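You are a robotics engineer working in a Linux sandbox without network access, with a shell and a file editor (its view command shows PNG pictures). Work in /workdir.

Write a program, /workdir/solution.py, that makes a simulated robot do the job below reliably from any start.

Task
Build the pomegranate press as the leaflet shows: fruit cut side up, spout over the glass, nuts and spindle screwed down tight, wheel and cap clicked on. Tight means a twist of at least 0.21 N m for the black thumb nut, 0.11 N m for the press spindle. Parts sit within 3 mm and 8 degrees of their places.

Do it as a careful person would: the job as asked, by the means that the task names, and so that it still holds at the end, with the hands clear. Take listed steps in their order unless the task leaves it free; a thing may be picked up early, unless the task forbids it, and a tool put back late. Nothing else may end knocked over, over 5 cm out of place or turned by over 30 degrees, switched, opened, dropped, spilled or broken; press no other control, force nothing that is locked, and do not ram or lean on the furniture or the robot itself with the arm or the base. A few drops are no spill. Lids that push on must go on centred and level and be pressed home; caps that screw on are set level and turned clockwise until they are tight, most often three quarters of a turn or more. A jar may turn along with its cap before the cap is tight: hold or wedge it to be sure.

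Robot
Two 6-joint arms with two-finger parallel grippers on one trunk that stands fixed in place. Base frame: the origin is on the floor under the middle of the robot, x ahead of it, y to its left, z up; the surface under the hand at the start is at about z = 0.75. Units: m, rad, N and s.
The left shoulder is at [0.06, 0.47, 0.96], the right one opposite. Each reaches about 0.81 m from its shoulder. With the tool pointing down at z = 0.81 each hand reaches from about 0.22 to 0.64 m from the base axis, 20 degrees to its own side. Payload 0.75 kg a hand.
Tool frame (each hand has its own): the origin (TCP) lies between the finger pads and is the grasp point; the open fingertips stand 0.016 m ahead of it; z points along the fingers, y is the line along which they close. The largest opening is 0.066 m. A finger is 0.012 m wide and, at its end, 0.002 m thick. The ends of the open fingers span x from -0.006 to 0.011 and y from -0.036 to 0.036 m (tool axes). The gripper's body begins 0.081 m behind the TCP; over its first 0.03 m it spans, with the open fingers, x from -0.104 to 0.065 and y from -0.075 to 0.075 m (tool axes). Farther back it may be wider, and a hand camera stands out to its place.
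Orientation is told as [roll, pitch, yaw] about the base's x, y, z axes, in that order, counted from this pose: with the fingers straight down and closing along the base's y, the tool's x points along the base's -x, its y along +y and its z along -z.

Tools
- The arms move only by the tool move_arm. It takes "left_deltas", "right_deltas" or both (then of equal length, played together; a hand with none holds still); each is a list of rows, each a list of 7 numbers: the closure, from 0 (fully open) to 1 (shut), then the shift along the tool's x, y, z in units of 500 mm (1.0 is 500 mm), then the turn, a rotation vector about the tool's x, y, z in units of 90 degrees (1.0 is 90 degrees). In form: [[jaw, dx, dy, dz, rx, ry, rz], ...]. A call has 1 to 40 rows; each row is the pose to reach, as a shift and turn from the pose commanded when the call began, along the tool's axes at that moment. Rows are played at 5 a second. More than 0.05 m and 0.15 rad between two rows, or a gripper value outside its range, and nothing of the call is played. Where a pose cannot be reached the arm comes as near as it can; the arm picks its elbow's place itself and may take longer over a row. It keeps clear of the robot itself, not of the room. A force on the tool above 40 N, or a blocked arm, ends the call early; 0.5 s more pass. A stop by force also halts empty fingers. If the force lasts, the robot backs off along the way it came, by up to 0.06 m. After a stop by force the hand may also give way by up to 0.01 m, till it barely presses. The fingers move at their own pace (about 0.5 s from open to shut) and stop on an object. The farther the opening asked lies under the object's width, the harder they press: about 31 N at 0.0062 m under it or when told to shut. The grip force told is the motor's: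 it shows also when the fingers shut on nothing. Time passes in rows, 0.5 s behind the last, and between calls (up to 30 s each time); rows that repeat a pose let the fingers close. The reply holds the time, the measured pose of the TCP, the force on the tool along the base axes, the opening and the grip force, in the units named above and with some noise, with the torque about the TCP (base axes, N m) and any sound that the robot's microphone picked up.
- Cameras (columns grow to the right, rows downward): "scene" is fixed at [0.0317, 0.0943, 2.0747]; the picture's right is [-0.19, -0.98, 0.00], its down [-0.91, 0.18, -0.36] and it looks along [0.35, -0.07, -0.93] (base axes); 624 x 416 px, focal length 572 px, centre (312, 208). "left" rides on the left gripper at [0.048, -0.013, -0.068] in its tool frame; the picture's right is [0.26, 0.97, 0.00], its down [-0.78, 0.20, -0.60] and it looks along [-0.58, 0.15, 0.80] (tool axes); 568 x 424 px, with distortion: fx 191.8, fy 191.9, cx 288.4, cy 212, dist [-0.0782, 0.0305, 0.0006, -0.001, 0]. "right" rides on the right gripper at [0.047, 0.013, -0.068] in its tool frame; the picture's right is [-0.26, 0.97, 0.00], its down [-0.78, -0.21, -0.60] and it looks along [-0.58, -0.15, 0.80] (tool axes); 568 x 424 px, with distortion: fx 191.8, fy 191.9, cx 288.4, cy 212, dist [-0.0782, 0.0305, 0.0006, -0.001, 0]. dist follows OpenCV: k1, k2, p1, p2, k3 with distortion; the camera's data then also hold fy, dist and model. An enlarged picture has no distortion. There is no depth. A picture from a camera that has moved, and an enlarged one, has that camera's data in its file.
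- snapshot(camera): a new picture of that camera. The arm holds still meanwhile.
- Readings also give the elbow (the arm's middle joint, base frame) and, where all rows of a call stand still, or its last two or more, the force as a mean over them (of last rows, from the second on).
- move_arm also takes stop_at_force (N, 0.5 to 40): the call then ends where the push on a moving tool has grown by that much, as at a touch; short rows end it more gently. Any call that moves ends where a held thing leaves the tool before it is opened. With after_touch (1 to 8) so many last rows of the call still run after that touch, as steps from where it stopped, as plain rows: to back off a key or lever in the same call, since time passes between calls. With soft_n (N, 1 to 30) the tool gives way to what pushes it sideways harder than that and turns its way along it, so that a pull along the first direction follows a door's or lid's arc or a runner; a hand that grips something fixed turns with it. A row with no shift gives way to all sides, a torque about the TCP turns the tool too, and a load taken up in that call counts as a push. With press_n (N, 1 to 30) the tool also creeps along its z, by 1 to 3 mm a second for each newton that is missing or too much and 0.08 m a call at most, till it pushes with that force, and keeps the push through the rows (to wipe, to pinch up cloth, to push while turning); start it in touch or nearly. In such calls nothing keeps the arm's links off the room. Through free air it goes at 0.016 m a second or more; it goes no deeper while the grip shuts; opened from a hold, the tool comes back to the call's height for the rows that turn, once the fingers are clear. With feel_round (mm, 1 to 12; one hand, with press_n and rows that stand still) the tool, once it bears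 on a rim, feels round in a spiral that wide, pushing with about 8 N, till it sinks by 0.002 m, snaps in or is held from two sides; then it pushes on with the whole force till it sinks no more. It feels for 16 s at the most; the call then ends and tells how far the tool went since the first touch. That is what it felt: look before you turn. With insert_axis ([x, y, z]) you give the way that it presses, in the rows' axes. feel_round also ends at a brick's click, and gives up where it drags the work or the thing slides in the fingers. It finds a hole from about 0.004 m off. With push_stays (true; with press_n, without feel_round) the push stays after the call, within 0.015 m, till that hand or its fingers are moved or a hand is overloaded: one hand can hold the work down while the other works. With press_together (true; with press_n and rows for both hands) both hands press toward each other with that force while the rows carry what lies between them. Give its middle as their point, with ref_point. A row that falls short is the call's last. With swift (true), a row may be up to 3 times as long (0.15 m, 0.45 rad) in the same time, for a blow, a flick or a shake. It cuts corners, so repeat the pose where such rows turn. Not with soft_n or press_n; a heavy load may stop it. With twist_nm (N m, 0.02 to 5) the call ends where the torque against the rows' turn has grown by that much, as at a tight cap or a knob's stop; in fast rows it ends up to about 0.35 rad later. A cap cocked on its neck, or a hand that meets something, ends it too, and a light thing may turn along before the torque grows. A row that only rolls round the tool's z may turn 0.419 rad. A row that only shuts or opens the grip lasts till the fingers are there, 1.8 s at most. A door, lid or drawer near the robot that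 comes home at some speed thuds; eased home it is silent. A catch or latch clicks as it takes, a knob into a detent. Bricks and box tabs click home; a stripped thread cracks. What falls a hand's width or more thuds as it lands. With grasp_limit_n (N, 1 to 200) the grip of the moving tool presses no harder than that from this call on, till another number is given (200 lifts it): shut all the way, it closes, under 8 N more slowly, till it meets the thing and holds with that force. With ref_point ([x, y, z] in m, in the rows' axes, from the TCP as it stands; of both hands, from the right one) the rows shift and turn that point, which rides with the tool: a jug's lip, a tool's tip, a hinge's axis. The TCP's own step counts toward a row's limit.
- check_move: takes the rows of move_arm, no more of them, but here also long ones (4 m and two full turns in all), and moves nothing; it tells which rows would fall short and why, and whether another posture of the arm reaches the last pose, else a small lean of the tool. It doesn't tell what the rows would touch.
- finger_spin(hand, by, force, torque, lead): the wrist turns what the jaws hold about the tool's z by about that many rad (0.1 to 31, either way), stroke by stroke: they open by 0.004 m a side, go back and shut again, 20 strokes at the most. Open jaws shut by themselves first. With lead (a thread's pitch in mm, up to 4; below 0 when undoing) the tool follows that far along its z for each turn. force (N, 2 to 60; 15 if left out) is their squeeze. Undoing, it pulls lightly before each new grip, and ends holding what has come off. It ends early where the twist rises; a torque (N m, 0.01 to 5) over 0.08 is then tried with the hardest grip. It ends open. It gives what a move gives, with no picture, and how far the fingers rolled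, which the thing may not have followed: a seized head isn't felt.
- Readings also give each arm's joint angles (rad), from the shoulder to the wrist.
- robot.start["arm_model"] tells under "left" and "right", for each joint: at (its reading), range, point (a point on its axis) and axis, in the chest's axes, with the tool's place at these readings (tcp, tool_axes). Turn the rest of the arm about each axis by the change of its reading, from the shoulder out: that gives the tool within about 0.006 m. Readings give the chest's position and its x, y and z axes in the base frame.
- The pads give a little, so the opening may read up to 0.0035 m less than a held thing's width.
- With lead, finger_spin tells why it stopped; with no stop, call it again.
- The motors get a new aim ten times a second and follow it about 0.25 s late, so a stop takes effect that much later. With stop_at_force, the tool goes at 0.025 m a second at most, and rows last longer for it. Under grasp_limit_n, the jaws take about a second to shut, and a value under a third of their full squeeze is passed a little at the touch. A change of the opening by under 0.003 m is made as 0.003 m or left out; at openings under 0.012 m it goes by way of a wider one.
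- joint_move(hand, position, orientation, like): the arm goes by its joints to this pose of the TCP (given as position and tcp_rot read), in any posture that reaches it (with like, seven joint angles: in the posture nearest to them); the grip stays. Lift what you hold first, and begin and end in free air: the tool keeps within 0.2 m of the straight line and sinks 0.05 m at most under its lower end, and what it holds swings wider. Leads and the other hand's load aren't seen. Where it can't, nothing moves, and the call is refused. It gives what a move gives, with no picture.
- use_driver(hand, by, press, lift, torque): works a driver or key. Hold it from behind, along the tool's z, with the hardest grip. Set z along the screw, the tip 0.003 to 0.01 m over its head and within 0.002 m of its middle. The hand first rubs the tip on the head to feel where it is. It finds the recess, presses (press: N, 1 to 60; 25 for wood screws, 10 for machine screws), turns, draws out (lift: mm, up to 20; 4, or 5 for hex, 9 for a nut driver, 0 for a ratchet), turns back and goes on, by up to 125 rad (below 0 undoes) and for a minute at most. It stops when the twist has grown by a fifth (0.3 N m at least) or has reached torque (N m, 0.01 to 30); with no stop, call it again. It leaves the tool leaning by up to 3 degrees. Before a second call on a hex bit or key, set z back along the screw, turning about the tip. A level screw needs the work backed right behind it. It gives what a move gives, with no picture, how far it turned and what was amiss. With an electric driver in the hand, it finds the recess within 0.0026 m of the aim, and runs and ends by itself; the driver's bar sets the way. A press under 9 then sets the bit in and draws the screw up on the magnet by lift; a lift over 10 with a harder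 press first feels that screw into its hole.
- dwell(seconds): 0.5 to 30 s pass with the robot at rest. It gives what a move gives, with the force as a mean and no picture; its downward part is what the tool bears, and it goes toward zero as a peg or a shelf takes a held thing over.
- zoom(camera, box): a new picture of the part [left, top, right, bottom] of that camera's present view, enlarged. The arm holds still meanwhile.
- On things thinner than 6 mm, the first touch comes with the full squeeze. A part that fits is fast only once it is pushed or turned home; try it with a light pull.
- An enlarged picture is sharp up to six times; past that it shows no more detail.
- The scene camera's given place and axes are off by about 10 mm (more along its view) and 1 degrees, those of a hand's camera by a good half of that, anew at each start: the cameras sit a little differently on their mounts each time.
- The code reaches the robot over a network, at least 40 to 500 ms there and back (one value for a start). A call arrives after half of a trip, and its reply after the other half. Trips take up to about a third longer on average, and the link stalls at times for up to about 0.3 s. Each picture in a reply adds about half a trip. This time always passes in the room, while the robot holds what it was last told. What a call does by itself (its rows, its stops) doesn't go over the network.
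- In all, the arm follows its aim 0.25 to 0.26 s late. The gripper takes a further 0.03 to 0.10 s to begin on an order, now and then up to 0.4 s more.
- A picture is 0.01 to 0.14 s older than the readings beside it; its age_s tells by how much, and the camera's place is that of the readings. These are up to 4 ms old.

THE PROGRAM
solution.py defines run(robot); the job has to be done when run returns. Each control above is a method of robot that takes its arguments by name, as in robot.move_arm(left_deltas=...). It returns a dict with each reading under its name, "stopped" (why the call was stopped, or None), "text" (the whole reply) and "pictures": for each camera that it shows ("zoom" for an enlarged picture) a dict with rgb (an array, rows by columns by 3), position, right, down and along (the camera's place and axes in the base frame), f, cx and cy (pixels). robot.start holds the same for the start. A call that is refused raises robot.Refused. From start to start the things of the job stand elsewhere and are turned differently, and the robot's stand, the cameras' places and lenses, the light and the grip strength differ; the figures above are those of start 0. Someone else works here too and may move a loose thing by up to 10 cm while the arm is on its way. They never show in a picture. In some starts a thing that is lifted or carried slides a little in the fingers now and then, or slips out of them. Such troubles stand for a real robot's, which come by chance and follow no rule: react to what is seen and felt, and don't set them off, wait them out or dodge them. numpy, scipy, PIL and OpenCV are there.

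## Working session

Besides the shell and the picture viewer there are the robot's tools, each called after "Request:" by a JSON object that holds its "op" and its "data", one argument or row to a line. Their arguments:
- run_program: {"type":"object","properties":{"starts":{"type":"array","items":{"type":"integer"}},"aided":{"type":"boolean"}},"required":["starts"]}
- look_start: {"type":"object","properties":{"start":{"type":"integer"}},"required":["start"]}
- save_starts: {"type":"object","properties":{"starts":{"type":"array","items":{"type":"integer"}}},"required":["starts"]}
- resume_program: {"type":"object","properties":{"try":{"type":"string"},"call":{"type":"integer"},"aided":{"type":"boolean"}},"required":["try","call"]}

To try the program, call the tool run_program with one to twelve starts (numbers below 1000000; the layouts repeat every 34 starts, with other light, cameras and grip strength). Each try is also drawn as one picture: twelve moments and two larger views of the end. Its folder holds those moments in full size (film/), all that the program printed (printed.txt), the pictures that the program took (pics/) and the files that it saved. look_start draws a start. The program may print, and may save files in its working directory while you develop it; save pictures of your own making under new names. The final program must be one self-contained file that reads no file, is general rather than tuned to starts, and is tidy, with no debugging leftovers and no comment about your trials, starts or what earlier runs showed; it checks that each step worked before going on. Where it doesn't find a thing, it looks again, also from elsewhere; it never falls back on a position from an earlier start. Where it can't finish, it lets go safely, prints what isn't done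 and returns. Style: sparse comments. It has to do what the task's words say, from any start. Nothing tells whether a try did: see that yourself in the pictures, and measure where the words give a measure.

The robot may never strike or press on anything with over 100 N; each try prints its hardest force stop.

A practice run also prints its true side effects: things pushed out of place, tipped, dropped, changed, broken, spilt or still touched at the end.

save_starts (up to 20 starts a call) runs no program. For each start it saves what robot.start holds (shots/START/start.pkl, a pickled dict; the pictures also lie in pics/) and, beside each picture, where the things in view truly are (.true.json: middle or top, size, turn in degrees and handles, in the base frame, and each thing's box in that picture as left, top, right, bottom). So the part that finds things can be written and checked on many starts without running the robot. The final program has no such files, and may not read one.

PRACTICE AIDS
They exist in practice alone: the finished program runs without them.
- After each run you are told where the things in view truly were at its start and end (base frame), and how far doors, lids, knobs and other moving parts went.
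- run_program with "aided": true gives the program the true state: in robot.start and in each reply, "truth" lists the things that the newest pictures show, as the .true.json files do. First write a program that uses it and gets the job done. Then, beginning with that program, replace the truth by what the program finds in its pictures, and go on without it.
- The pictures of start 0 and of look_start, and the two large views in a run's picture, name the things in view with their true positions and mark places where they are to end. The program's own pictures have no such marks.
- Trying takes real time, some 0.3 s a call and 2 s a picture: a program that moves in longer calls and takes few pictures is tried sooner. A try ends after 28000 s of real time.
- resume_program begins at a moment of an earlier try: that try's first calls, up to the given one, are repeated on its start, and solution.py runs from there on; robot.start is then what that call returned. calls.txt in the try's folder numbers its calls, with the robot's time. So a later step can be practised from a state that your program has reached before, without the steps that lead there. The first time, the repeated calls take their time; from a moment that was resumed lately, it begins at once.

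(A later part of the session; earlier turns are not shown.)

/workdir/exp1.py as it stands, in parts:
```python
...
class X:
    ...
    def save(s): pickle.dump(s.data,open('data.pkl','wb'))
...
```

```bash
cd /workdir && ls runs/054_start114 runs/054_start114/film | head -60; cat mont.py; cat ed.py; cat debug.py; cat m_run.py
```

```text
runs/054_start114:
calls.txt
film
film.png
k
log.txt
moves.txt
printed.txt
solution.py
state1017.pkl
state1093.pkl
state1120.pkl
state1166.pkl
state1244.pkl
state127.pkl
state1288.pkl
state1317.pkl
state1363.pkl
state1392.pkl
state156.pkl
state204.pkl
state225.pkl
state275.pkl
state321.pkl
state369.pkl
state413.pkl
state470.pkl
state518.pkl
state614.pkl
state66.pkl
state662.pkl
state707.pkl
state749.pkl
state793.pkl
state837.pkl
state879.pkl
state942.pkl
state95.pkl
state956.pkl

runs/054_start114/film:
00_0s.png
01_65s.png
02_123s.png
03_235s.png
04_381s.png
05_588s.png
06_803s.png
07_1044s.png
08_1284s.png
09_1589s.png
10_1957s.png
11_2335s.png
import sys
from PIL import Image
def mont(files, out, cols=2, scale=1.0):
    ims=[Image.open(f).convert('RGB') if isinstance(f,str) else Image.fromarray(f) for f in files]
    ims=[i.resize((int(i.width*scale),int(i.height*scale)),Image.LANCZOS) if scale!=1 else i for i in ims]
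    ims=[i if i.width<=1.2*ims[0].width else i.resize((ims[0].width,i.height*ims[0].width//i.width)) for i in ims]
    w=max(i.width for i in ims);h=max(i.height for i in ims)
    rows=(len(ims)+cols-1)//cols
    M=Image.new('RGB',(w*cols,h*rows))
    for k,i in enumerate(ims): M.paste(i,((k%cols)*w,(k//cols)*h))
    M.save(out)
if __name__=='__main__':
    mont(sys.argv[4:],sys.argv[1],int(sys.argv[2]),float(sys.argv[3]))
def sub(p,*pairs):
    p='/workdir/src/'+p if not p.startswith('/') else p
    s=open(p).read()
    for a,b in zip(pairs[::2],pairs[1::2]):
        assert s.count(a)==1,(p,a,s.count(a))
        s=s.replace(a,b)
    open(p,'w').write(s)
def cut(p,a,b,new):
    """replace from marker a up to (not including) marker b"""
    p='/workdir/src/'+p
    s=open(p).read(); assert s.count(a)==1,(p,a,s.count(a))
    i=s.index(a); j=len(s) if b is None else s.index(b,i+1)
    open(p,'w').write(s[:i]+new+s[j:])
import pickle, time, os, sys, traceback
np.set_printoptions(precision=1, suppress=True, linewidth=200)
_LOG = []
def log(*a):
    with open('log.txt', 'a') as f: print(*a, file=f)
def mmdeg(d): return np.round(np.array(d) / np.repeat([MM, DEG], 3)[:len(d)], 1)
_N = [0]; _TRUE = {}; _LAST = ['']
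def keep(view, items, tag):
    img = view.rgb.copy()
    for (shape, T), col in zip(items, itertools.cycle([(0, 255, 0), (0, 255, 255), (255, 0, 255), (255, 255, 0)])):
        p, _ = outline(view, shape, T, (), 5)
        for u in np.round(view.pixels(apply(T, p))).astype(int): img[u[1], u[0]] = col
    os.makedirs('k', exist_ok=True); _N[0] += 1
    cv2.imwrite(f'k/{_N[0]:03d}_{tag}.jpg', img[::-1, ::-1, ::-1], [cv2.IMWRITE_JPEG_QUALITY, 88])
    pickle.dump(dict(jpg=cv2.imencode('.jpg', view.rgb, [cv2.IMWRITE_JPEG_QUALITY, 93, cv2.IMWRITE_JPEG_SAMPLING_FACTOR, cv2.IMWRITE_JPEG_SAMPLING_FACTOR_444])[1], f=view.f, cx=view.centre[0] + .5, cy=view.centre[1] + .5, T=view.T, poses=[T for _, T in items]), open(f'k/{_N[0]:03d}_{tag}.pkl', 'wb'))
    log(f'  [k {_N[0]}]')
def said(reply):
    return ' | '.join(l for l in reply['text'].split('\n') if 'out of reach' in l or l and not l.startswith(('left', 'right', 'chest', 'time', 'truth', 'The picture')))[:300]
class Counted:
    def __init__(s, robot, n=0): s.r, s.n, s.start, s.Refused, s.truth = robot, n, robot.start, robot.Refused, None
    def __getattr__(s, k):
        f = getattr(s.r, k)
        def call(**a):
            s.n += 1
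            r = f(**a); s.truth = r.get('truth') or s.truth
            if r.get('truth'):
                T = r['truth']; T = T['things'] if isinstance(T, dict) else T
                _TRUE.update({x['name']: x for x in T})
            return r
        return call
class _P(pickle.Pickler):
    def persistent_id(s, o):
        if isinstance(o, Counted): return 'robot'
        if isinstance(o, np.ndarray) and o.dtype == np.uint8 and o.ndim == 3: return 'img %d %d' % o.shape[:2]
        if isinstance(o, Kind): return [k for k in KINDS if KINDS[k] is o][0]
        if isinstance(o, type) and o.__name__ in globals() and globals()[o.__name__] is o and o.__module__ == Thing.__module__: return 'class ' + o.__name__
def checkpoint(cell):
    log(f'=== checkpoint {cell.robot.n} cpu {time.process_time():.0f} next {cell.to_do[0].name if cell.to_do else None}')
    trace(cell)
    g = cell.ground and cell.ground.maps
    if cell.ground: cell.ground.maps = g.astype(np.float16)
    with open(f'state{cell.robot.n}.pkl', 'wb') as f: _P(f).dump(cell)
    if cell.ground: cell.ground.maps = g
def restore(path, robot):
    class U(pickle.Unpickler):
        def persistent_load(s, k): return robot if k == 'robot' else np.zeros([int(v) for v in k.split()[1:]] + [3], np.uint8) if k.startswith('img ') else None if k == 'none' else globals().get(k[6:], Ground) if k.startswith('class ') else KINDS[k]
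    return U(open(path, 'rb')).load()
def begin(robot):
    if robot.start['time_s'] > 1:
        def when(run_, n): return float(open(f'/workdir/runs/{run_}/calls.txt').read().split('\n' + n + ' ')[1].split()[0])
        run_, n = min((l.split() for l in open('/workdir/resume.txt') if l.strip()), key=lambda l: abs(when(*l) - robot.start['time_s']))
        c = restore(f'/workdir/runs/{run_}/state{n}.pkl', Counted(robot, int(n)))
        old, all_ = c.to_do, seats()
        c.done, c.to_do = all_[:len(all_) - len(old)], all_[len(all_) - len(old):]
        for t in c.things:
            if t.seat is not None:
                was, t.seat = t.seat, [x for x in all_ if x.name == t.seat.name and norm(x.at - t.seat.at) < 0.01][0]
                if getattr(was, 'part', getattr(was, 'started', None)) is t: t.seat.part = t
        for t in c.things: t.__dict__.setdefault('mirages', []); t.__dict__.setdefault('lost_at', None)
        if c.to_do[0].name == 'cap': c.named('wheel')[0].pose[2, 3] = 0.198
        return c
    return Builder(Counted(robot))
def show(c, tag, *watch):
    T = c.robot.truth or []
    T = T['things'] if isinstance(T, dict) else T
    log(tag, [(x['name'][-8:], x['centre'], x.get('yaw'), x.get('tilt')) for x in T if any(k in x['name'] for k in watch)])
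def truly(c, thing):
    try: return _truly(c, thing)
    except Exception as e: return 'TRUE? ' + repr(e)
def _truly(c, thing):
    T = c.robot.truth or []
    T = T['things'] if isinstance(T, dict) else T
    key = {'plate': 'press plate', 'pan': 'juice pan', 'fruit': 'pomegranate half'}.get(thing.name, thing.name)
    b = [x for x in T if 'press base' in x['name']]; m = [x for x in T if key in x['name']]
    if not b or not m: return ''
    x = min(m, key=lambda x: norm(np.array(x['centre']) - thing.T[:3, 3]))
    B = frame(b[0]['centre'], rz(b[0]['yaw'] * DEG)) @ frame((0, 0.0285, -0.096))
    p = apply(inv(B), np.array(x['centre']) + (rz(x['yaw'] * DEG) @ (0, 0.017, 0) if thing.name == 'pan' else 0)) * 1e3
    return f"TRUE {p[:2]} foot {x['foot_top_z'][0] * 1e3 - 750:.0f} tilt {x['tilt']} yaw {(x['yaw'] - b[0]['yaw'] + 180) % 360 - 180}"
def probe(c, arm, tag):
    if not c.robot.truth: return
    c.robot.zoom(camera=arm.side, box=[70, 50, 498, 374])
    t = arm.held; P = inv(c.base.T) @ t.T
    log(f"  probe {tag} {t.name} thought {apply(P, (0, 0, t.kind.top / 2))[:2] * 1e3} foot {P[2, 3] * 1e3:.1f} {truly(c, t)} F {arm.force}")
def trace(c):
    b = [x for n, x in _TRUE.items() if 'press base' in n]
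    if not b: return
    B = frame(b[0]['centre'], rz(b[0]['yaw'] * DEG)) @ frame((0, 0.0285, -0.096)); out = []
    for n, x in _TRUE.items():
        for key in ('glass', 'strainer', 'juice pan', 'disc', 'pomegranate half', 'basket', 'press plate', 'crossbar'):
            if key in n and 'yaw' in x:
                p = apply(inv(B), np.array(x['centre']) + (rz(x['yaw'] * DEG) @ (0, 0.017, 0) if 'pan' in key else 0))[:2] * 1e3 - (0, RING_Y * (key in ('glass', 'strainer')))
                if norm(p) < 15: out.append(f"{key.split()[-1][:2]} {p[0]:.0f},{p[1]:.0f}" + (f" y{(x['yaw'] - b[0]['yaw'] + 180) % 360 - 180:.0f}" if 'pan' in key else '') + (f" t{x['tilt']}" if x['tilt'] > 1 else ''))
    log('TRACE', ' | '.join(sorted(out)))
def moved(arm, count, free, before, lag, part, aim):
    with open('moves.txt', 'a') as f: print(arm.sign, count, int(free), int(arm.held is not None), *np.round(np.r_[before, lag, part[-1], aim, arm.q, arm.band(arm.q), part[max(-6, -count)]], 5), file=f)
def run(robot):
    c = begin(robot)
    stop = open('/workdir/stop.txt').read().strip()
    old = Builder.step
    def step(s):
        if s.to_do[0].name in stop.split(): raise SystemError('stop')
        return old(s)
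    Builder.step = step
    try:
        c.build()
        c.stand_back()
        log('FINISHED', [s.name for s in c.to_do])
    except Exception as e:
        log('ENDED', [f.name for f in traceback.extract_tb(e.__traceback__)][2:], repr(e), traceback.extract_tb(e.__traceback__)[-1].lineno)
```

```bash
cd /workdir && python -c "
from PIL import Image
im=Image.open('runs/054_start114/film.png'); print(im.size)
"
```

```text
(1280, 1000)
```

View /workdir/runs/054_start114/film.png

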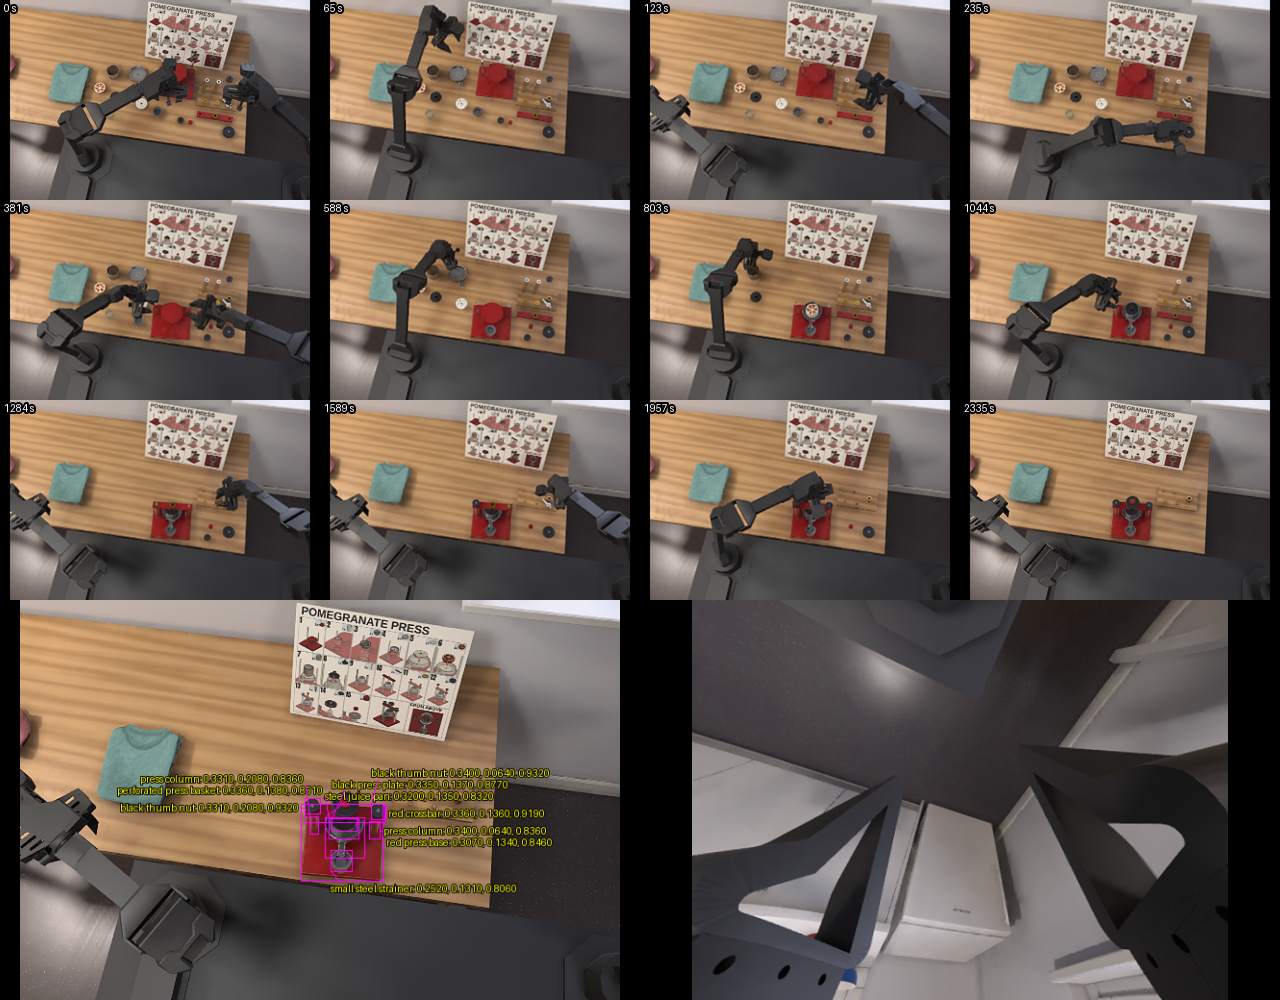

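```bash
cd /workdir && cat > ends.py <<'E'
import sys,glob,numpy as np,cv2
from PIL import Image, ImageDraw
ims=[]
for d in sorted(glob.glob(f'/workdir/runs/{sys.argv[1]}_*')):
    f=sorted(glob.glob(d+'/film/*.png'))[-1]
    a=np.array(Image.open(f).convert('RGB')).astype(float)
    red=((a[...,0]>1.9*a[...,1])&(a[...,0]>1.7*a[...,2])&(a[...,0]>50)).astype(np.float32)
    b=cv2.blur(red,(61,61)); y,x=np.unravel_index(b.argmax(),b.shape)
    r=int(max(45,1.6*np.sqrt(b.max()*61*61)))
    im=Image.open(f).convert('RGB').crop((x-r,y-r-r//4,x+r,y+r-r//4)).resize((300,300),Image.LANCZOS)
    ImageDraw.Draw(im).text((4,4),d.split('start')[1],fill=(255,255,0)); ims.append(im)
M=Image.new('RGB',(1500 if len(ims)<=10 else 1200,300*((len(ims)+4)//5)))
c=M.width//300
for k,i in enumerate(ims): M.paste(i,(k%c*300,k//c*300))
M.save('/workdir/v/ends.png')
E
python ends.py 054
```

```text
(no output)
```

View /workdir/v/ends.png

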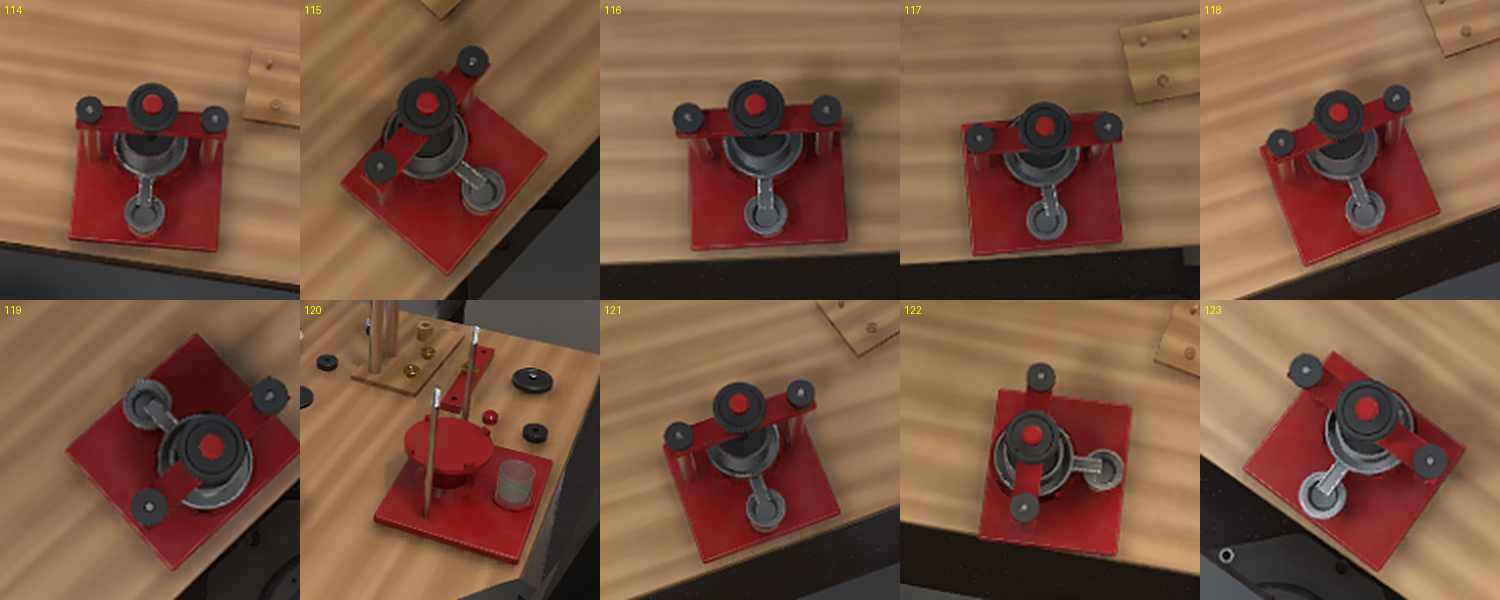

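```bash
cd /workdir && sed -n '/^class Arm/,/^class Calibration/p' src/e_arm.py | grep -v '#DBG'; grep -n "^def " src/a_geom.py; sed -n '/^def lies/,/^$/p;/^def level/,/^$/p;/^def bearing/,/^$/p;/^def tilt_of/,/^$/p;/^def yaw_of/,/^$/p' src/a_geom.py; cat vw.py st.py
```

```text
class Arm(Chain):
    """Moves one arm by wanted joint readings, leading each joint by the dead band of its friction."""

    def __init__(self, robot, side):
        super().__init__(side, robot.start)
        self.robot, self.lens = robot, robot.start["pictures"][side]
        self.lag, self.jaw = np.zeros(6), 0.0
        self.held, self.as_taken, self.gripped, self.clicked = None, None, 0.0, False
        self.read(robot.start)

    def read(self, reply):
        near = np.delete(np.array(reply[self.side + "_joint angles"], float), 2)
        q = self.joints(self.read_pose(reply), near)
        self.q = near if q is None or np.abs(q - near).max() > 0.1 else q
        self.opening = reply[self.side + "_grip_width"]
        self.force = np.array(reply[self.side + "_contact_force"])
        self.reply = reply
        self.clicked |= any(sound in reply["text"].partition("heard:")[2] for sound in ("snap", "click"))

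    @property
    def T(self):
        return self.tool(self.q)

    def load(self):
        return None if self.held is None else apply(self.held.pose, self.held.kind.skin)

    def band(self, q):
        """How far each joint trails its aim for its friction, which grows with its load."""
        return DEAD_BAND + np.r_[0, np.abs(self.loads(q)[:2]) * (1.05e-3, 0.5e-3), 0, 0, 0]

    def rows(self, path):
        """The rows that take the arm through these joint readings, and the joint aim that they end on."""
        origin = inv(self.links(self.q + self.lag)[0])
        lead, last, rows = self.lag, self.q, []
        for q in path:
            band = self.band(q)
            lead = np.clip(lead, -band, band)
            pace = np.minimum(np.abs(q - last) / 1.5e-3, 1 if norm(q - last) < 0.04 else 0.5)
            lead = lead + (band * np.sign(q - last) - lead) * pace
            T, last = origin @ self.links(q + lead)[0], q
            rows.append([self.jaw, *(T[:3, 3] / 0.5), *(rotvec(T[:3, :3]) / (math.pi / 2))])
        return rows, last + lead

    def took(self, reply, aim=None, free=False):
        self.read(reply)
        short = f"{self.side} hand out of reach" in reply["text"]
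        self.lag = np.zeros(6) if aim is None or short or reply["stopped"] else aim - self.q
        if self.held and (self.opening < 0.5 * self.gripped or "left the tool" in str(reply["stopped"])):
            thing, self.held = self.held, None
            thing.lose("has left the fingers")
        if aim is not None and not reply["stopped"] and (short or free):
            miss = offset(self.links(self.q)[0], self.links(aim)[0])
            if norm(miss[:3]) > 0.035 or norm(miss[3:]) > 0.15:
                raise Trouble(f"the {self.side} arm has fallen short of its way")

    def relax(self, share=1.0, dragged=0):
        """A free joint trails its aim by its dead band if it was just dragged along, and never by more."""
        band = self.band(self.q)
        self.lag += share * (np.where(dragged, dragged * band, np.clip(self.lag, -band, band)) - self.lag)

    def play(self, path, free=True, **options):
        while path:
            turn = np.cumsum(norm(np.diff([self.q] + path, axis=0)))
            count = max(1, min(40, int((turn < 2.2).sum())))
            part, path, before = path[:count], path[count:], self.q
            rows, aim = self.rows(part)
            self.took(self.robot.move_arm(**{self.side + "_deltas": rows}, **options), aim, free)
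            if self.reply["stopped"]:
                if free and "stop_at_force" not in options:
                    raise Trouble(f"the {self.side} arm was stopped: {self.reply['stopped']}")
                return
            if free:
                went, least = (self.q - part[-6], 5e-3) if count > 5 else (self.q - before, 0.8e-3)
                way = np.sign(aim - part[-1])
                self.relax(min(0.25 + 1.5 * turn[count - 1], 1), way * (way * went > least))

    def paced(self, legs, speed):
        """One joint reading per row along the legs, easing in and out of each."""
        path = []
        for leg in (leg for leg in legs if len(leg) > 1):
            poses = [self.links(q)[0] for q in leg]
            moves = np.array([offset(A, B) for A, B in zip(poses, poses[1:])])
            swings = np.abs(np.diff(leg, axis=0)) / 0.14
            # With the elbow nearly straight, its friction reads as a large force on the tool.
            swings[:, 1:3] *= np.maximum(1.3 / (np.array(leg)[1:, 2:3] - 0.15), 1)
            cost = np.max([norm(moves[:, :3]) / speed, norm(moves[:, 3:]) / 0.1, swings.max(1)], 0)
            marks = np.r_[0, np.cumsum(cost + 1e-9)]
            if marks[-1] < 0.01:
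                continue
            count = int(marks[-1] + 2.0)
            strides = np.minimum(1, 0.4 * np.minimum(np.arange(count) + 1, count - np.arange(count)))
            while strides.sum() < marks[-1]:
                strides = np.insert(strides, count // 2, 1)
            stops = np.cumsum(strides) / strides.sum() * marks[-1]
            path += list(np.array([np.interp(stops, marks, joint) for joint in np.transpose(leg)]).T)
        return path

    def follow(self, legs, speed=0.032, **options):
        path = self.paced(legs, speed)
        if path:
            self.play(path + path[-1:], **options)

    def leg(self, q, B, turns=0):
        """Joint readings from q to the pose B, the wrist going straight and the tool turning about the vertical."""
        A = self.tool(q)
        swing = yaw_of(B @ inv(A)) + turns * math.tau
        lean = rotvec(rz(-swing) @ B[:3, :3] @ A[:3, :3].T)
        start, end = (T[:3, 3] - T[:3, 2] * TOOL_LENGTH for T in (A, B))
        count = int(max(norm(end - start) / 0.012, (abs(swing) + norm(lean)) / 0.07)) + 1
        path = [q]
        for s in np.arange(1, count + 1) / count:
            R = rz(s * swing) @ rot(s * lean) @ A[:3, :3]
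            q = self.readings(frame(start + s * (end - start) + R[:, 2] * TOOL_LENGTH, R), q)
            if q is None or np.abs(q - path[-1]).max() > 0.45:
                return None
            path.append(q)
        return path

    def line(self, T, speed=0.02, **options):
        leg = self.leg(self.q, T)
        if leg is None:
            raise Trouble(f"the {self.side} arm cannot go there")
        self.follow([leg], speed, **options)

    def stray(self, T, point):
        """What is left to go to T, told at a point that rides with the tool."""
        now = self.T
        return np.r_[apply(T, point) - apply(now, point), rotvec(T[:3, :3] @ now[:3, :3].T)]

    def settle(self, T, point=(0, 0, 0.01), within=0.6 * MM, rise=0.0, slack=1.5 * MM, tries=5):
        """Closes in on T in small steps, coming down from `rise` above it, till the point is in place."""
        for step in range(tries):
            gap = self.stray(T, point)
            if norm(gap[:2]) < within and abs(gap[2]) < slack and norm(gap[3:]) < 0.8 * DEG:
                break
            if gap[2] < -slack:
                gap[2] = min(gap[2] + max(0.0, rise - (step + 1) * 2 * MM), 0)
            elif gap[2] < slack:
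                gap[2] = -0.3 * MM
            gap[3:] *= 0.6
            now = self.T
            q = self.readings(nudged(now, lever(apply(now, point), now[:3, 3]) @ gap), self.q)
            if q is None:
                break
            self.play([q, q])
        return norm(self.stray(T, point)[:2])

    def roll(self, angle, step, lead=0.0, **options):
        """Turns the tool about its own axis, advancing by `lead` a turn; tells how far the wrist has gone."""
        turns = np.linspace(0, angle, math.ceil(abs(angle) / step) + 1)
        rows = [[self.jaw, 0, 0, a / math.tau * lead / 0.5, 0, 0, a / (math.pi / 2)] for a in turns[1:]]
        before, aim = self.q[5], self.q + self.lag
        ahead = self.joints(self.links(aim)[0] @ frame((0, 0, angle / math.tau * lead)), aim)
        aim = np.r_[(aim if ahead is None else ahead)[:5], aim[5] + self.sign * angle]
        self.took(self.robot.move_arm(**{self.side + "_deltas": rows}, **options), aim)
        return self.sign * (self.q[5] - before)

    def set_jaw(self, opening, force=None):
        self.jaw = float(np.clip(1 - opening / FULL_OPENING, 0, 1))
        options = {} if force is None else {"grasp_limit_n": force}
        self.read(self.robot.move_arm(**{self.side + "_deltas": [[self.jaw, 0, 0, 0, 0, 0, 0]] * (1 if force is None else 2)}, **options))

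    def look(self, points, margin=1.15):
        """An enlarged picture of the hand's camera that takes in these points."""
        lens, size = self.lens, np.array(self.lens["rgb"].shape[1::-1])
        local = apply(inv(self.camera(self.q)[0]), points)
        slope = np.clip(local[:, :2] / np.maximum(local[:, 2:], 0.02), -1.3, 1.3)
        r2 = np.minimum((slope ** 2).sum(1, keepdims=True), 1.5)
        pixels = slope * (1 + lens["dist"][0] * r2 + lens["dist"][1] * r2 ** 2) * lens["f"] + (lens["cx"], lens["cy"])
        share = np.clip((np.ptp(pixels, axis=0) * margin / size).max(), 1 / 6, 0.75)
        corner = np.clip((pixels.min(0) + pixels.max(0) - share * size) / 2, 0, (1 - share) * size)
        window = [int(v) for v in (*corner, *(corner + share * size))]
        for _ in range(3):
            before = self.links(self.q)[0]
            reply = self.robot.zoom(camera=self.side, box=window)
            picture = reply["pictures"]["zoom"]
            seen = camera_pose(picture) @ inv(self.nominal_mount)
            q = self.joints(seen, self.q)
            self.q = self.q if q is None else q
            if norm(offset(before, seen)[:3]) < 0.5 * MM:
                break
        return View(picture, self.camera(self.q)[0])

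    def covers(self, points):
        """Which of these points, given in the tool's frame, lie in the picture of the hand's camera."""
        local = apply(inv(self.mount), points)
        return (np.abs(local[:, :2]) < (1.15, 0.95) * local[:, 2:]).all(1)

    def blockers(self):
        return [(fingers(self.opening, 1.5), self.T)]
25:def rot(v):
29:def rotvec(R):
33:def rx(a):
38:def ry(a):
43:def rz(a):
48:def frame(p=(0, 0, 0), R=None):
56:def inv(T):
60:def apply(T, points):
64:def shifted(T, d):
68:def raised(T, height):
72:def nudged(T, d):
77:def offset(A, B):
81:def norm(v):
85:def unit(v):
89:def wrap(a):
93:def yaw_of(T):
97:def tilt_of(T):
101:def bearing(T):
106:def lies(T):
110:def level(T, height=TABLE):
114:def heading(a):
118:def skew(v):
122:def lever(source, target):
129:def spread(shift, turn, R=None):
135:def root(covariance):
def yaw_of(T):
    return math.atan2(T[1, 0] - T[0, 1], T[0, 0] + T[1, 1])

def tilt_of(T):
    return math.acos(min(1.0, max(-1.0, T[2, 2])))

def bearing(T):
    """The direction in which a lying thing's top end points."""
    return math.atan2(T[1, 2], T[0, 2])

def lies(T):
    return tilt_of(T) > 25 * DEG

def level(T, height=TABLE):
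    return frame((*T[:2, 3], height), rz(yaw_of(T)))

exec(open('/workdir/st.py').read())
def view_of(path):
    d=pickle.load(open(path,'rb')); d['rgb']=cv2.imdecode(d['jpg'],1)
    v=View(d,d['T']); v.poses=d['poses']; return v
"""Loads a checkpoint offline."""
import glob,os,sys
exec(''.join(open(f).read() for f in sorted(glob.glob('/workdir/src/*.py')))+'\n'+open('/workdir/debug.py').read())
def log(*a): print(*a)
def keep(*a): pass
def load(run,n):
    class U(pickle.Unpickler):
        def persistent_load(s,k): return None if k=='robot' else np.zeros([int(v) for v in k.split()[1:]] + [3], np.uint8) if k.startswith('img ') else globals().get(k[6:],Ground) if k.startswith('class ') else KINDS[k]
    c=U(open(f'/workdir/runs/{run}/state{n}.pkl','rb')).load()
    c.to_do=seats()[len(seats())-len(c.to_do):]
    for t in c.things: t.__dict__.setdefault('mirages', []); t.__dict__.setdefault('lost_at', None)
    return c
```

```bash
cd /workdir && sed -n '/checkpoint 79/,/checkpoint 13/p' runs/054_start120/log.txt | cut -c1-170 | head -50; grep -h "has left the fingers" runs/0[2-5]*/printed.txt | sed 's/.*: //' | sort | uniq -c
```

```text
=== checkpoint 79 cpu 43 next glass
    left [ 206.4  510.1 1011.1] w 66.0 F [-0.1 -0.4 -3.7] 
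    left [ 151.8  622.5 1080. ] w 66.0 F [-0.5 -3.7 -4.1] 
  [k 25]
  base 0.57 [ 0.1 -0.1  0.  -0.   0.   0. ]
  rack 0.52 [ 0.2 -0.7 -0.9 -0.   0.   0. ]
not found crossbar False
stand [370.  32.] way ['strainer'] shut []
pick strainer right az 270 tilt 0 1
    right [ 455.1 -434.3  991. ] w 66.0 F [-6.3 -0.2 -0.9] 
    right [324.4 -20.7 802.5] w 66.0 F [-3.6 -6.6  2.4] 
  wider 0.06 0.77 n 763 300 [-17.2  50.8  -1.4  -0.2  -0.5   0. ]
  [k 26]
  sight strainer score 0.06 n 763 surprise 0.3 [ 0.   0.1  0.6 -0.1 -0.1 -0. ]
TROUBLE the strainer is not where it was
=== checkpoint 88 cpu 56 next glass
    right [ 410.6 -515.  1019.7] w 66.0 F [ 7.4 -1.3  1.1] 
    right [ 150.3 -620.2 1076.9] w 66.0 F [ 3.  -3.6  2.4] 
  [k 27]
  base 0.57 [ 0.1 -0.2  0.  -0.   0.   0. ]
  rack 0.52 [ 0.2 -0.8 -0.9 -0.   0.   0. ]
found strainer 0.39 [302.7  35.8]
not found crossbar False
stand [370.  32.] way ['strainer'] shut []
pick strainer left az 0 tilt 0 1
    left [433.1 228.9 902. ] w 66.0 F [-6.4  3.8 -0.5] 
    left [306.5  38.4 807.2] w 66.0 F [-4.   7.6  0.8] 
  [k 28]
  sight strainer score 0.65 n 789 surprise 3.5 [-0.7  2.1  2.1 -0.2  0.3 -0. ]
    left [306.5  38.4 807.2] w 66.0 F [-4.1  6.2  1.4] 
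    left [303.4  36.8 794.1] w 66.0 F [ 1.1 -1.2  1.9] 
    left [303.4  37.5 793.2] w 66.0 F [ 3.8 -5.7 -3. ] 
    left [303.4  37.5 793.2] w 66.0 F [ 4.1 -7.2 -3.2] 
    left [303.4  37.5 793.2] w 66.0 F [ 3.9 -7.  -3.3] 
settle 2 [-1.4  0.4  0.9 -0.1 -0.1 -0.1]
    left [302.9  37.7 782.2] w 66.0 F [ 1.2 -0.8  2.3] 
    left [302.9  37.6 782. ] w 66.0 F [ 2.6 -2.5  1.5] 
    left [302.9  37.7 781.1] w 66.0 F [ 1.4 -2.   1.3] 
    left [302.2  37.1 780.2] w 66.0 F [ 4.2 -6.6 -2.3] 
    left [302.2  37.2 780.2] w 66.0 F [ 2.6 -4.5 -3.2] 
settle 3 [-0.3  0.7  0.4  0.1  0.3 -0.3]
    left [302.1  37.5 780.2] w 46.9 F [ 2.8 -4.9  0.3] 
    left [302.5  38.4 789.7] w 46.9 F [-0.1  0.8 -4.8] 
    left [422.7 144.3 826. ] w 0.0 F [-1.9  3.2 -0.9] stopped in row 10 (left hand): the held thing left the tool; the commanded pose is now the measured one
TROUBLE the strainer has left the fingers
=== checkpoint 110 cpu 68 next glass
    left [422.8 144.2 826. ] w 10.0 F [ 0.5 -1.4 -0.4] 
    left [423.3 144.7 996.8] w 10.0 F [ 0.3  1.9 -3.9] 
    left [423.2 144.5 998.1] w 66.0 F [ 5.  -3.5 -1.5] 
    left [ 218.6  502.8 1058.7] w 66.0 F [3.8 0.3 3.2] 
      5 the basket has left the fingers
      3 the column has left the fingers
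      1 the crossbar has left the fingers
      1 the fruit has left the fingers
      5 the glass has left the fingers
      2 the pan has left the fingers
      1 the spindle has left the fingers
      1 the strainer has left the fingers
      2 the washer has left the fingers
```

```bash
cd /workdir && sed -n '/^class Lathe/,$p' src/b_shapes.py | grep -n "class \|def \|clear" ; sed -n '/^class Posed/,$p' src/b_shapes.py; sed -n '/    def links/,/^$/p;/    def readings/,/^$/p' src/e_arm.py; for r in runs/05[04]_*; do echo $r $(grep -h "^not found" $r/log.txt | sort | uniq -c | tr -s ' \n' ' '); done | grep "not found"; grep -n "lose(\|lost_at" src/*.py
```

```text
1:class Lathe:
4:    def __init__(self, profile, at=(0, 0, 0), R=None, faint=(), rough=()):
15:    def edges(self, eye, step):
31:    def hides(self, points, eye):
50:class Hull:
53:    def __init__(self, corners, sharp=True):
62:    def edges(self, eye, step):
66:    def hides(self, points, eye):
73:def line_samples(a, b, step):
78:def box(x, y, z, R=None, sharp=True):
83:class Shape:
84:    def __init__(self, *solids, clear=False):
85:        self.solids, self.clear = solids, clear
90:    def edges(self, eye, step):
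94:    def hides(self, points, eye):
99:        for solid in self.solids if len(close) and not self.clear else ():
104:class Posed:
107:    def __init__(self, shape, T):
110:    def edges(self, eye, step):
114:    def hides(self, points, eye):
class Posed:
    """A shape set at a pose, as one solid of a larger shape."""

    def __init__(self, shape, T):
        self.shape, self.T, self.corners = shape, T, apply(T, shape.corners)

    def edges(self, eye, step):
        points, tangents = self.shape.edges(apply(inv(self.T), eye), step)
        return apply(self.T, points), tangents @ self.T[:3, :3].T

    def hides(self, points, eye):
        return self.shape.hides(apply(inv(self.T), points), apply(inv(self.T), eye))
    def links(self, q):
        """The tool's pose, and a point on each joint's axis and that axis."""
        s = self.sign
        waist = rz(s * q[0])
        upper = waist @ ry(q[1])
        fore = upper @ ry(q[2])
        roll = fore @ rz(s * q[3])
        pitch = roll @ ry(q[4])
        elbow = self.shoulder + upper @ UPPER_ARM
        wrist = elbow + fore[:, 2] * FOREARM
        points = np.array([self.shoulder, self.shoulder, elbow, wrist, wrist, wrist])
        axes = np.array([s * UP, waist[:, 1], waist[:, 1], s * fore[:, 2], roll[:, 1], s * pitch[:, 2]])
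        return frame(wrist + pitch[:, 2] * TOOL_LENGTH, pitch @ rz(s * q[5])), points, axes

    def readings(self, T, near=None):
        """The joint readings that put the tool truly at T, or None beyond reach; a joint that has overrun gets leeway."""
        q = self.joints(T, near)
        if q is None:
            return None
        q = q - self.misreading(q - self.errors[:6])
        leeway = 0 if near is None else OVERRUN * (to_ends(near) <= 0)
        return q if (to_ends(q) > -leeway).all() else None

runs/050_start68 6 not found disc False
runs/050_start69 5 not found glass False
runs/050_start72 12 not found crossbar False 5 not found spindle False
runs/050_start76 5 not found washer False
runs/050_start77 6 not found basket False
runs/054_start120 12 not found crossbar False 9 not found strainer False
src/c_models.py:139:        self.parent = self.seat = self.lost_at = None
src/c_models.py:168:    def lose(self, why="is not where it was"):
src/c_models.py:170:        self.lost_at = self.middle
src/e_arm.py:241:            thing.lose("has left the fingers")
src/h_cell.py:159:        last = [] if thing.lost_at is None else [np.r_[thing.lost_at[:2], TABLE]]
src/i_skills.py:65:    def find_close(self, arm, thing):
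src/i_skills.py:69:            return self.find_lying_close(arm, thing)
src/i_skills.py:74:            thing.lose()
src/i_skills.py:78:    def find_lying_close(self, arm, thing):
src/i_skills.py:90:            thing.lose()
src/i_skills.py:102:            if self.find_close(arm, thing) < 0.012:
src/j2_fit.py:126:        self.find_close(arm, thing)
src/k_job.py:103:                loose[0].lose("cannot be taken where it seems to be")
```

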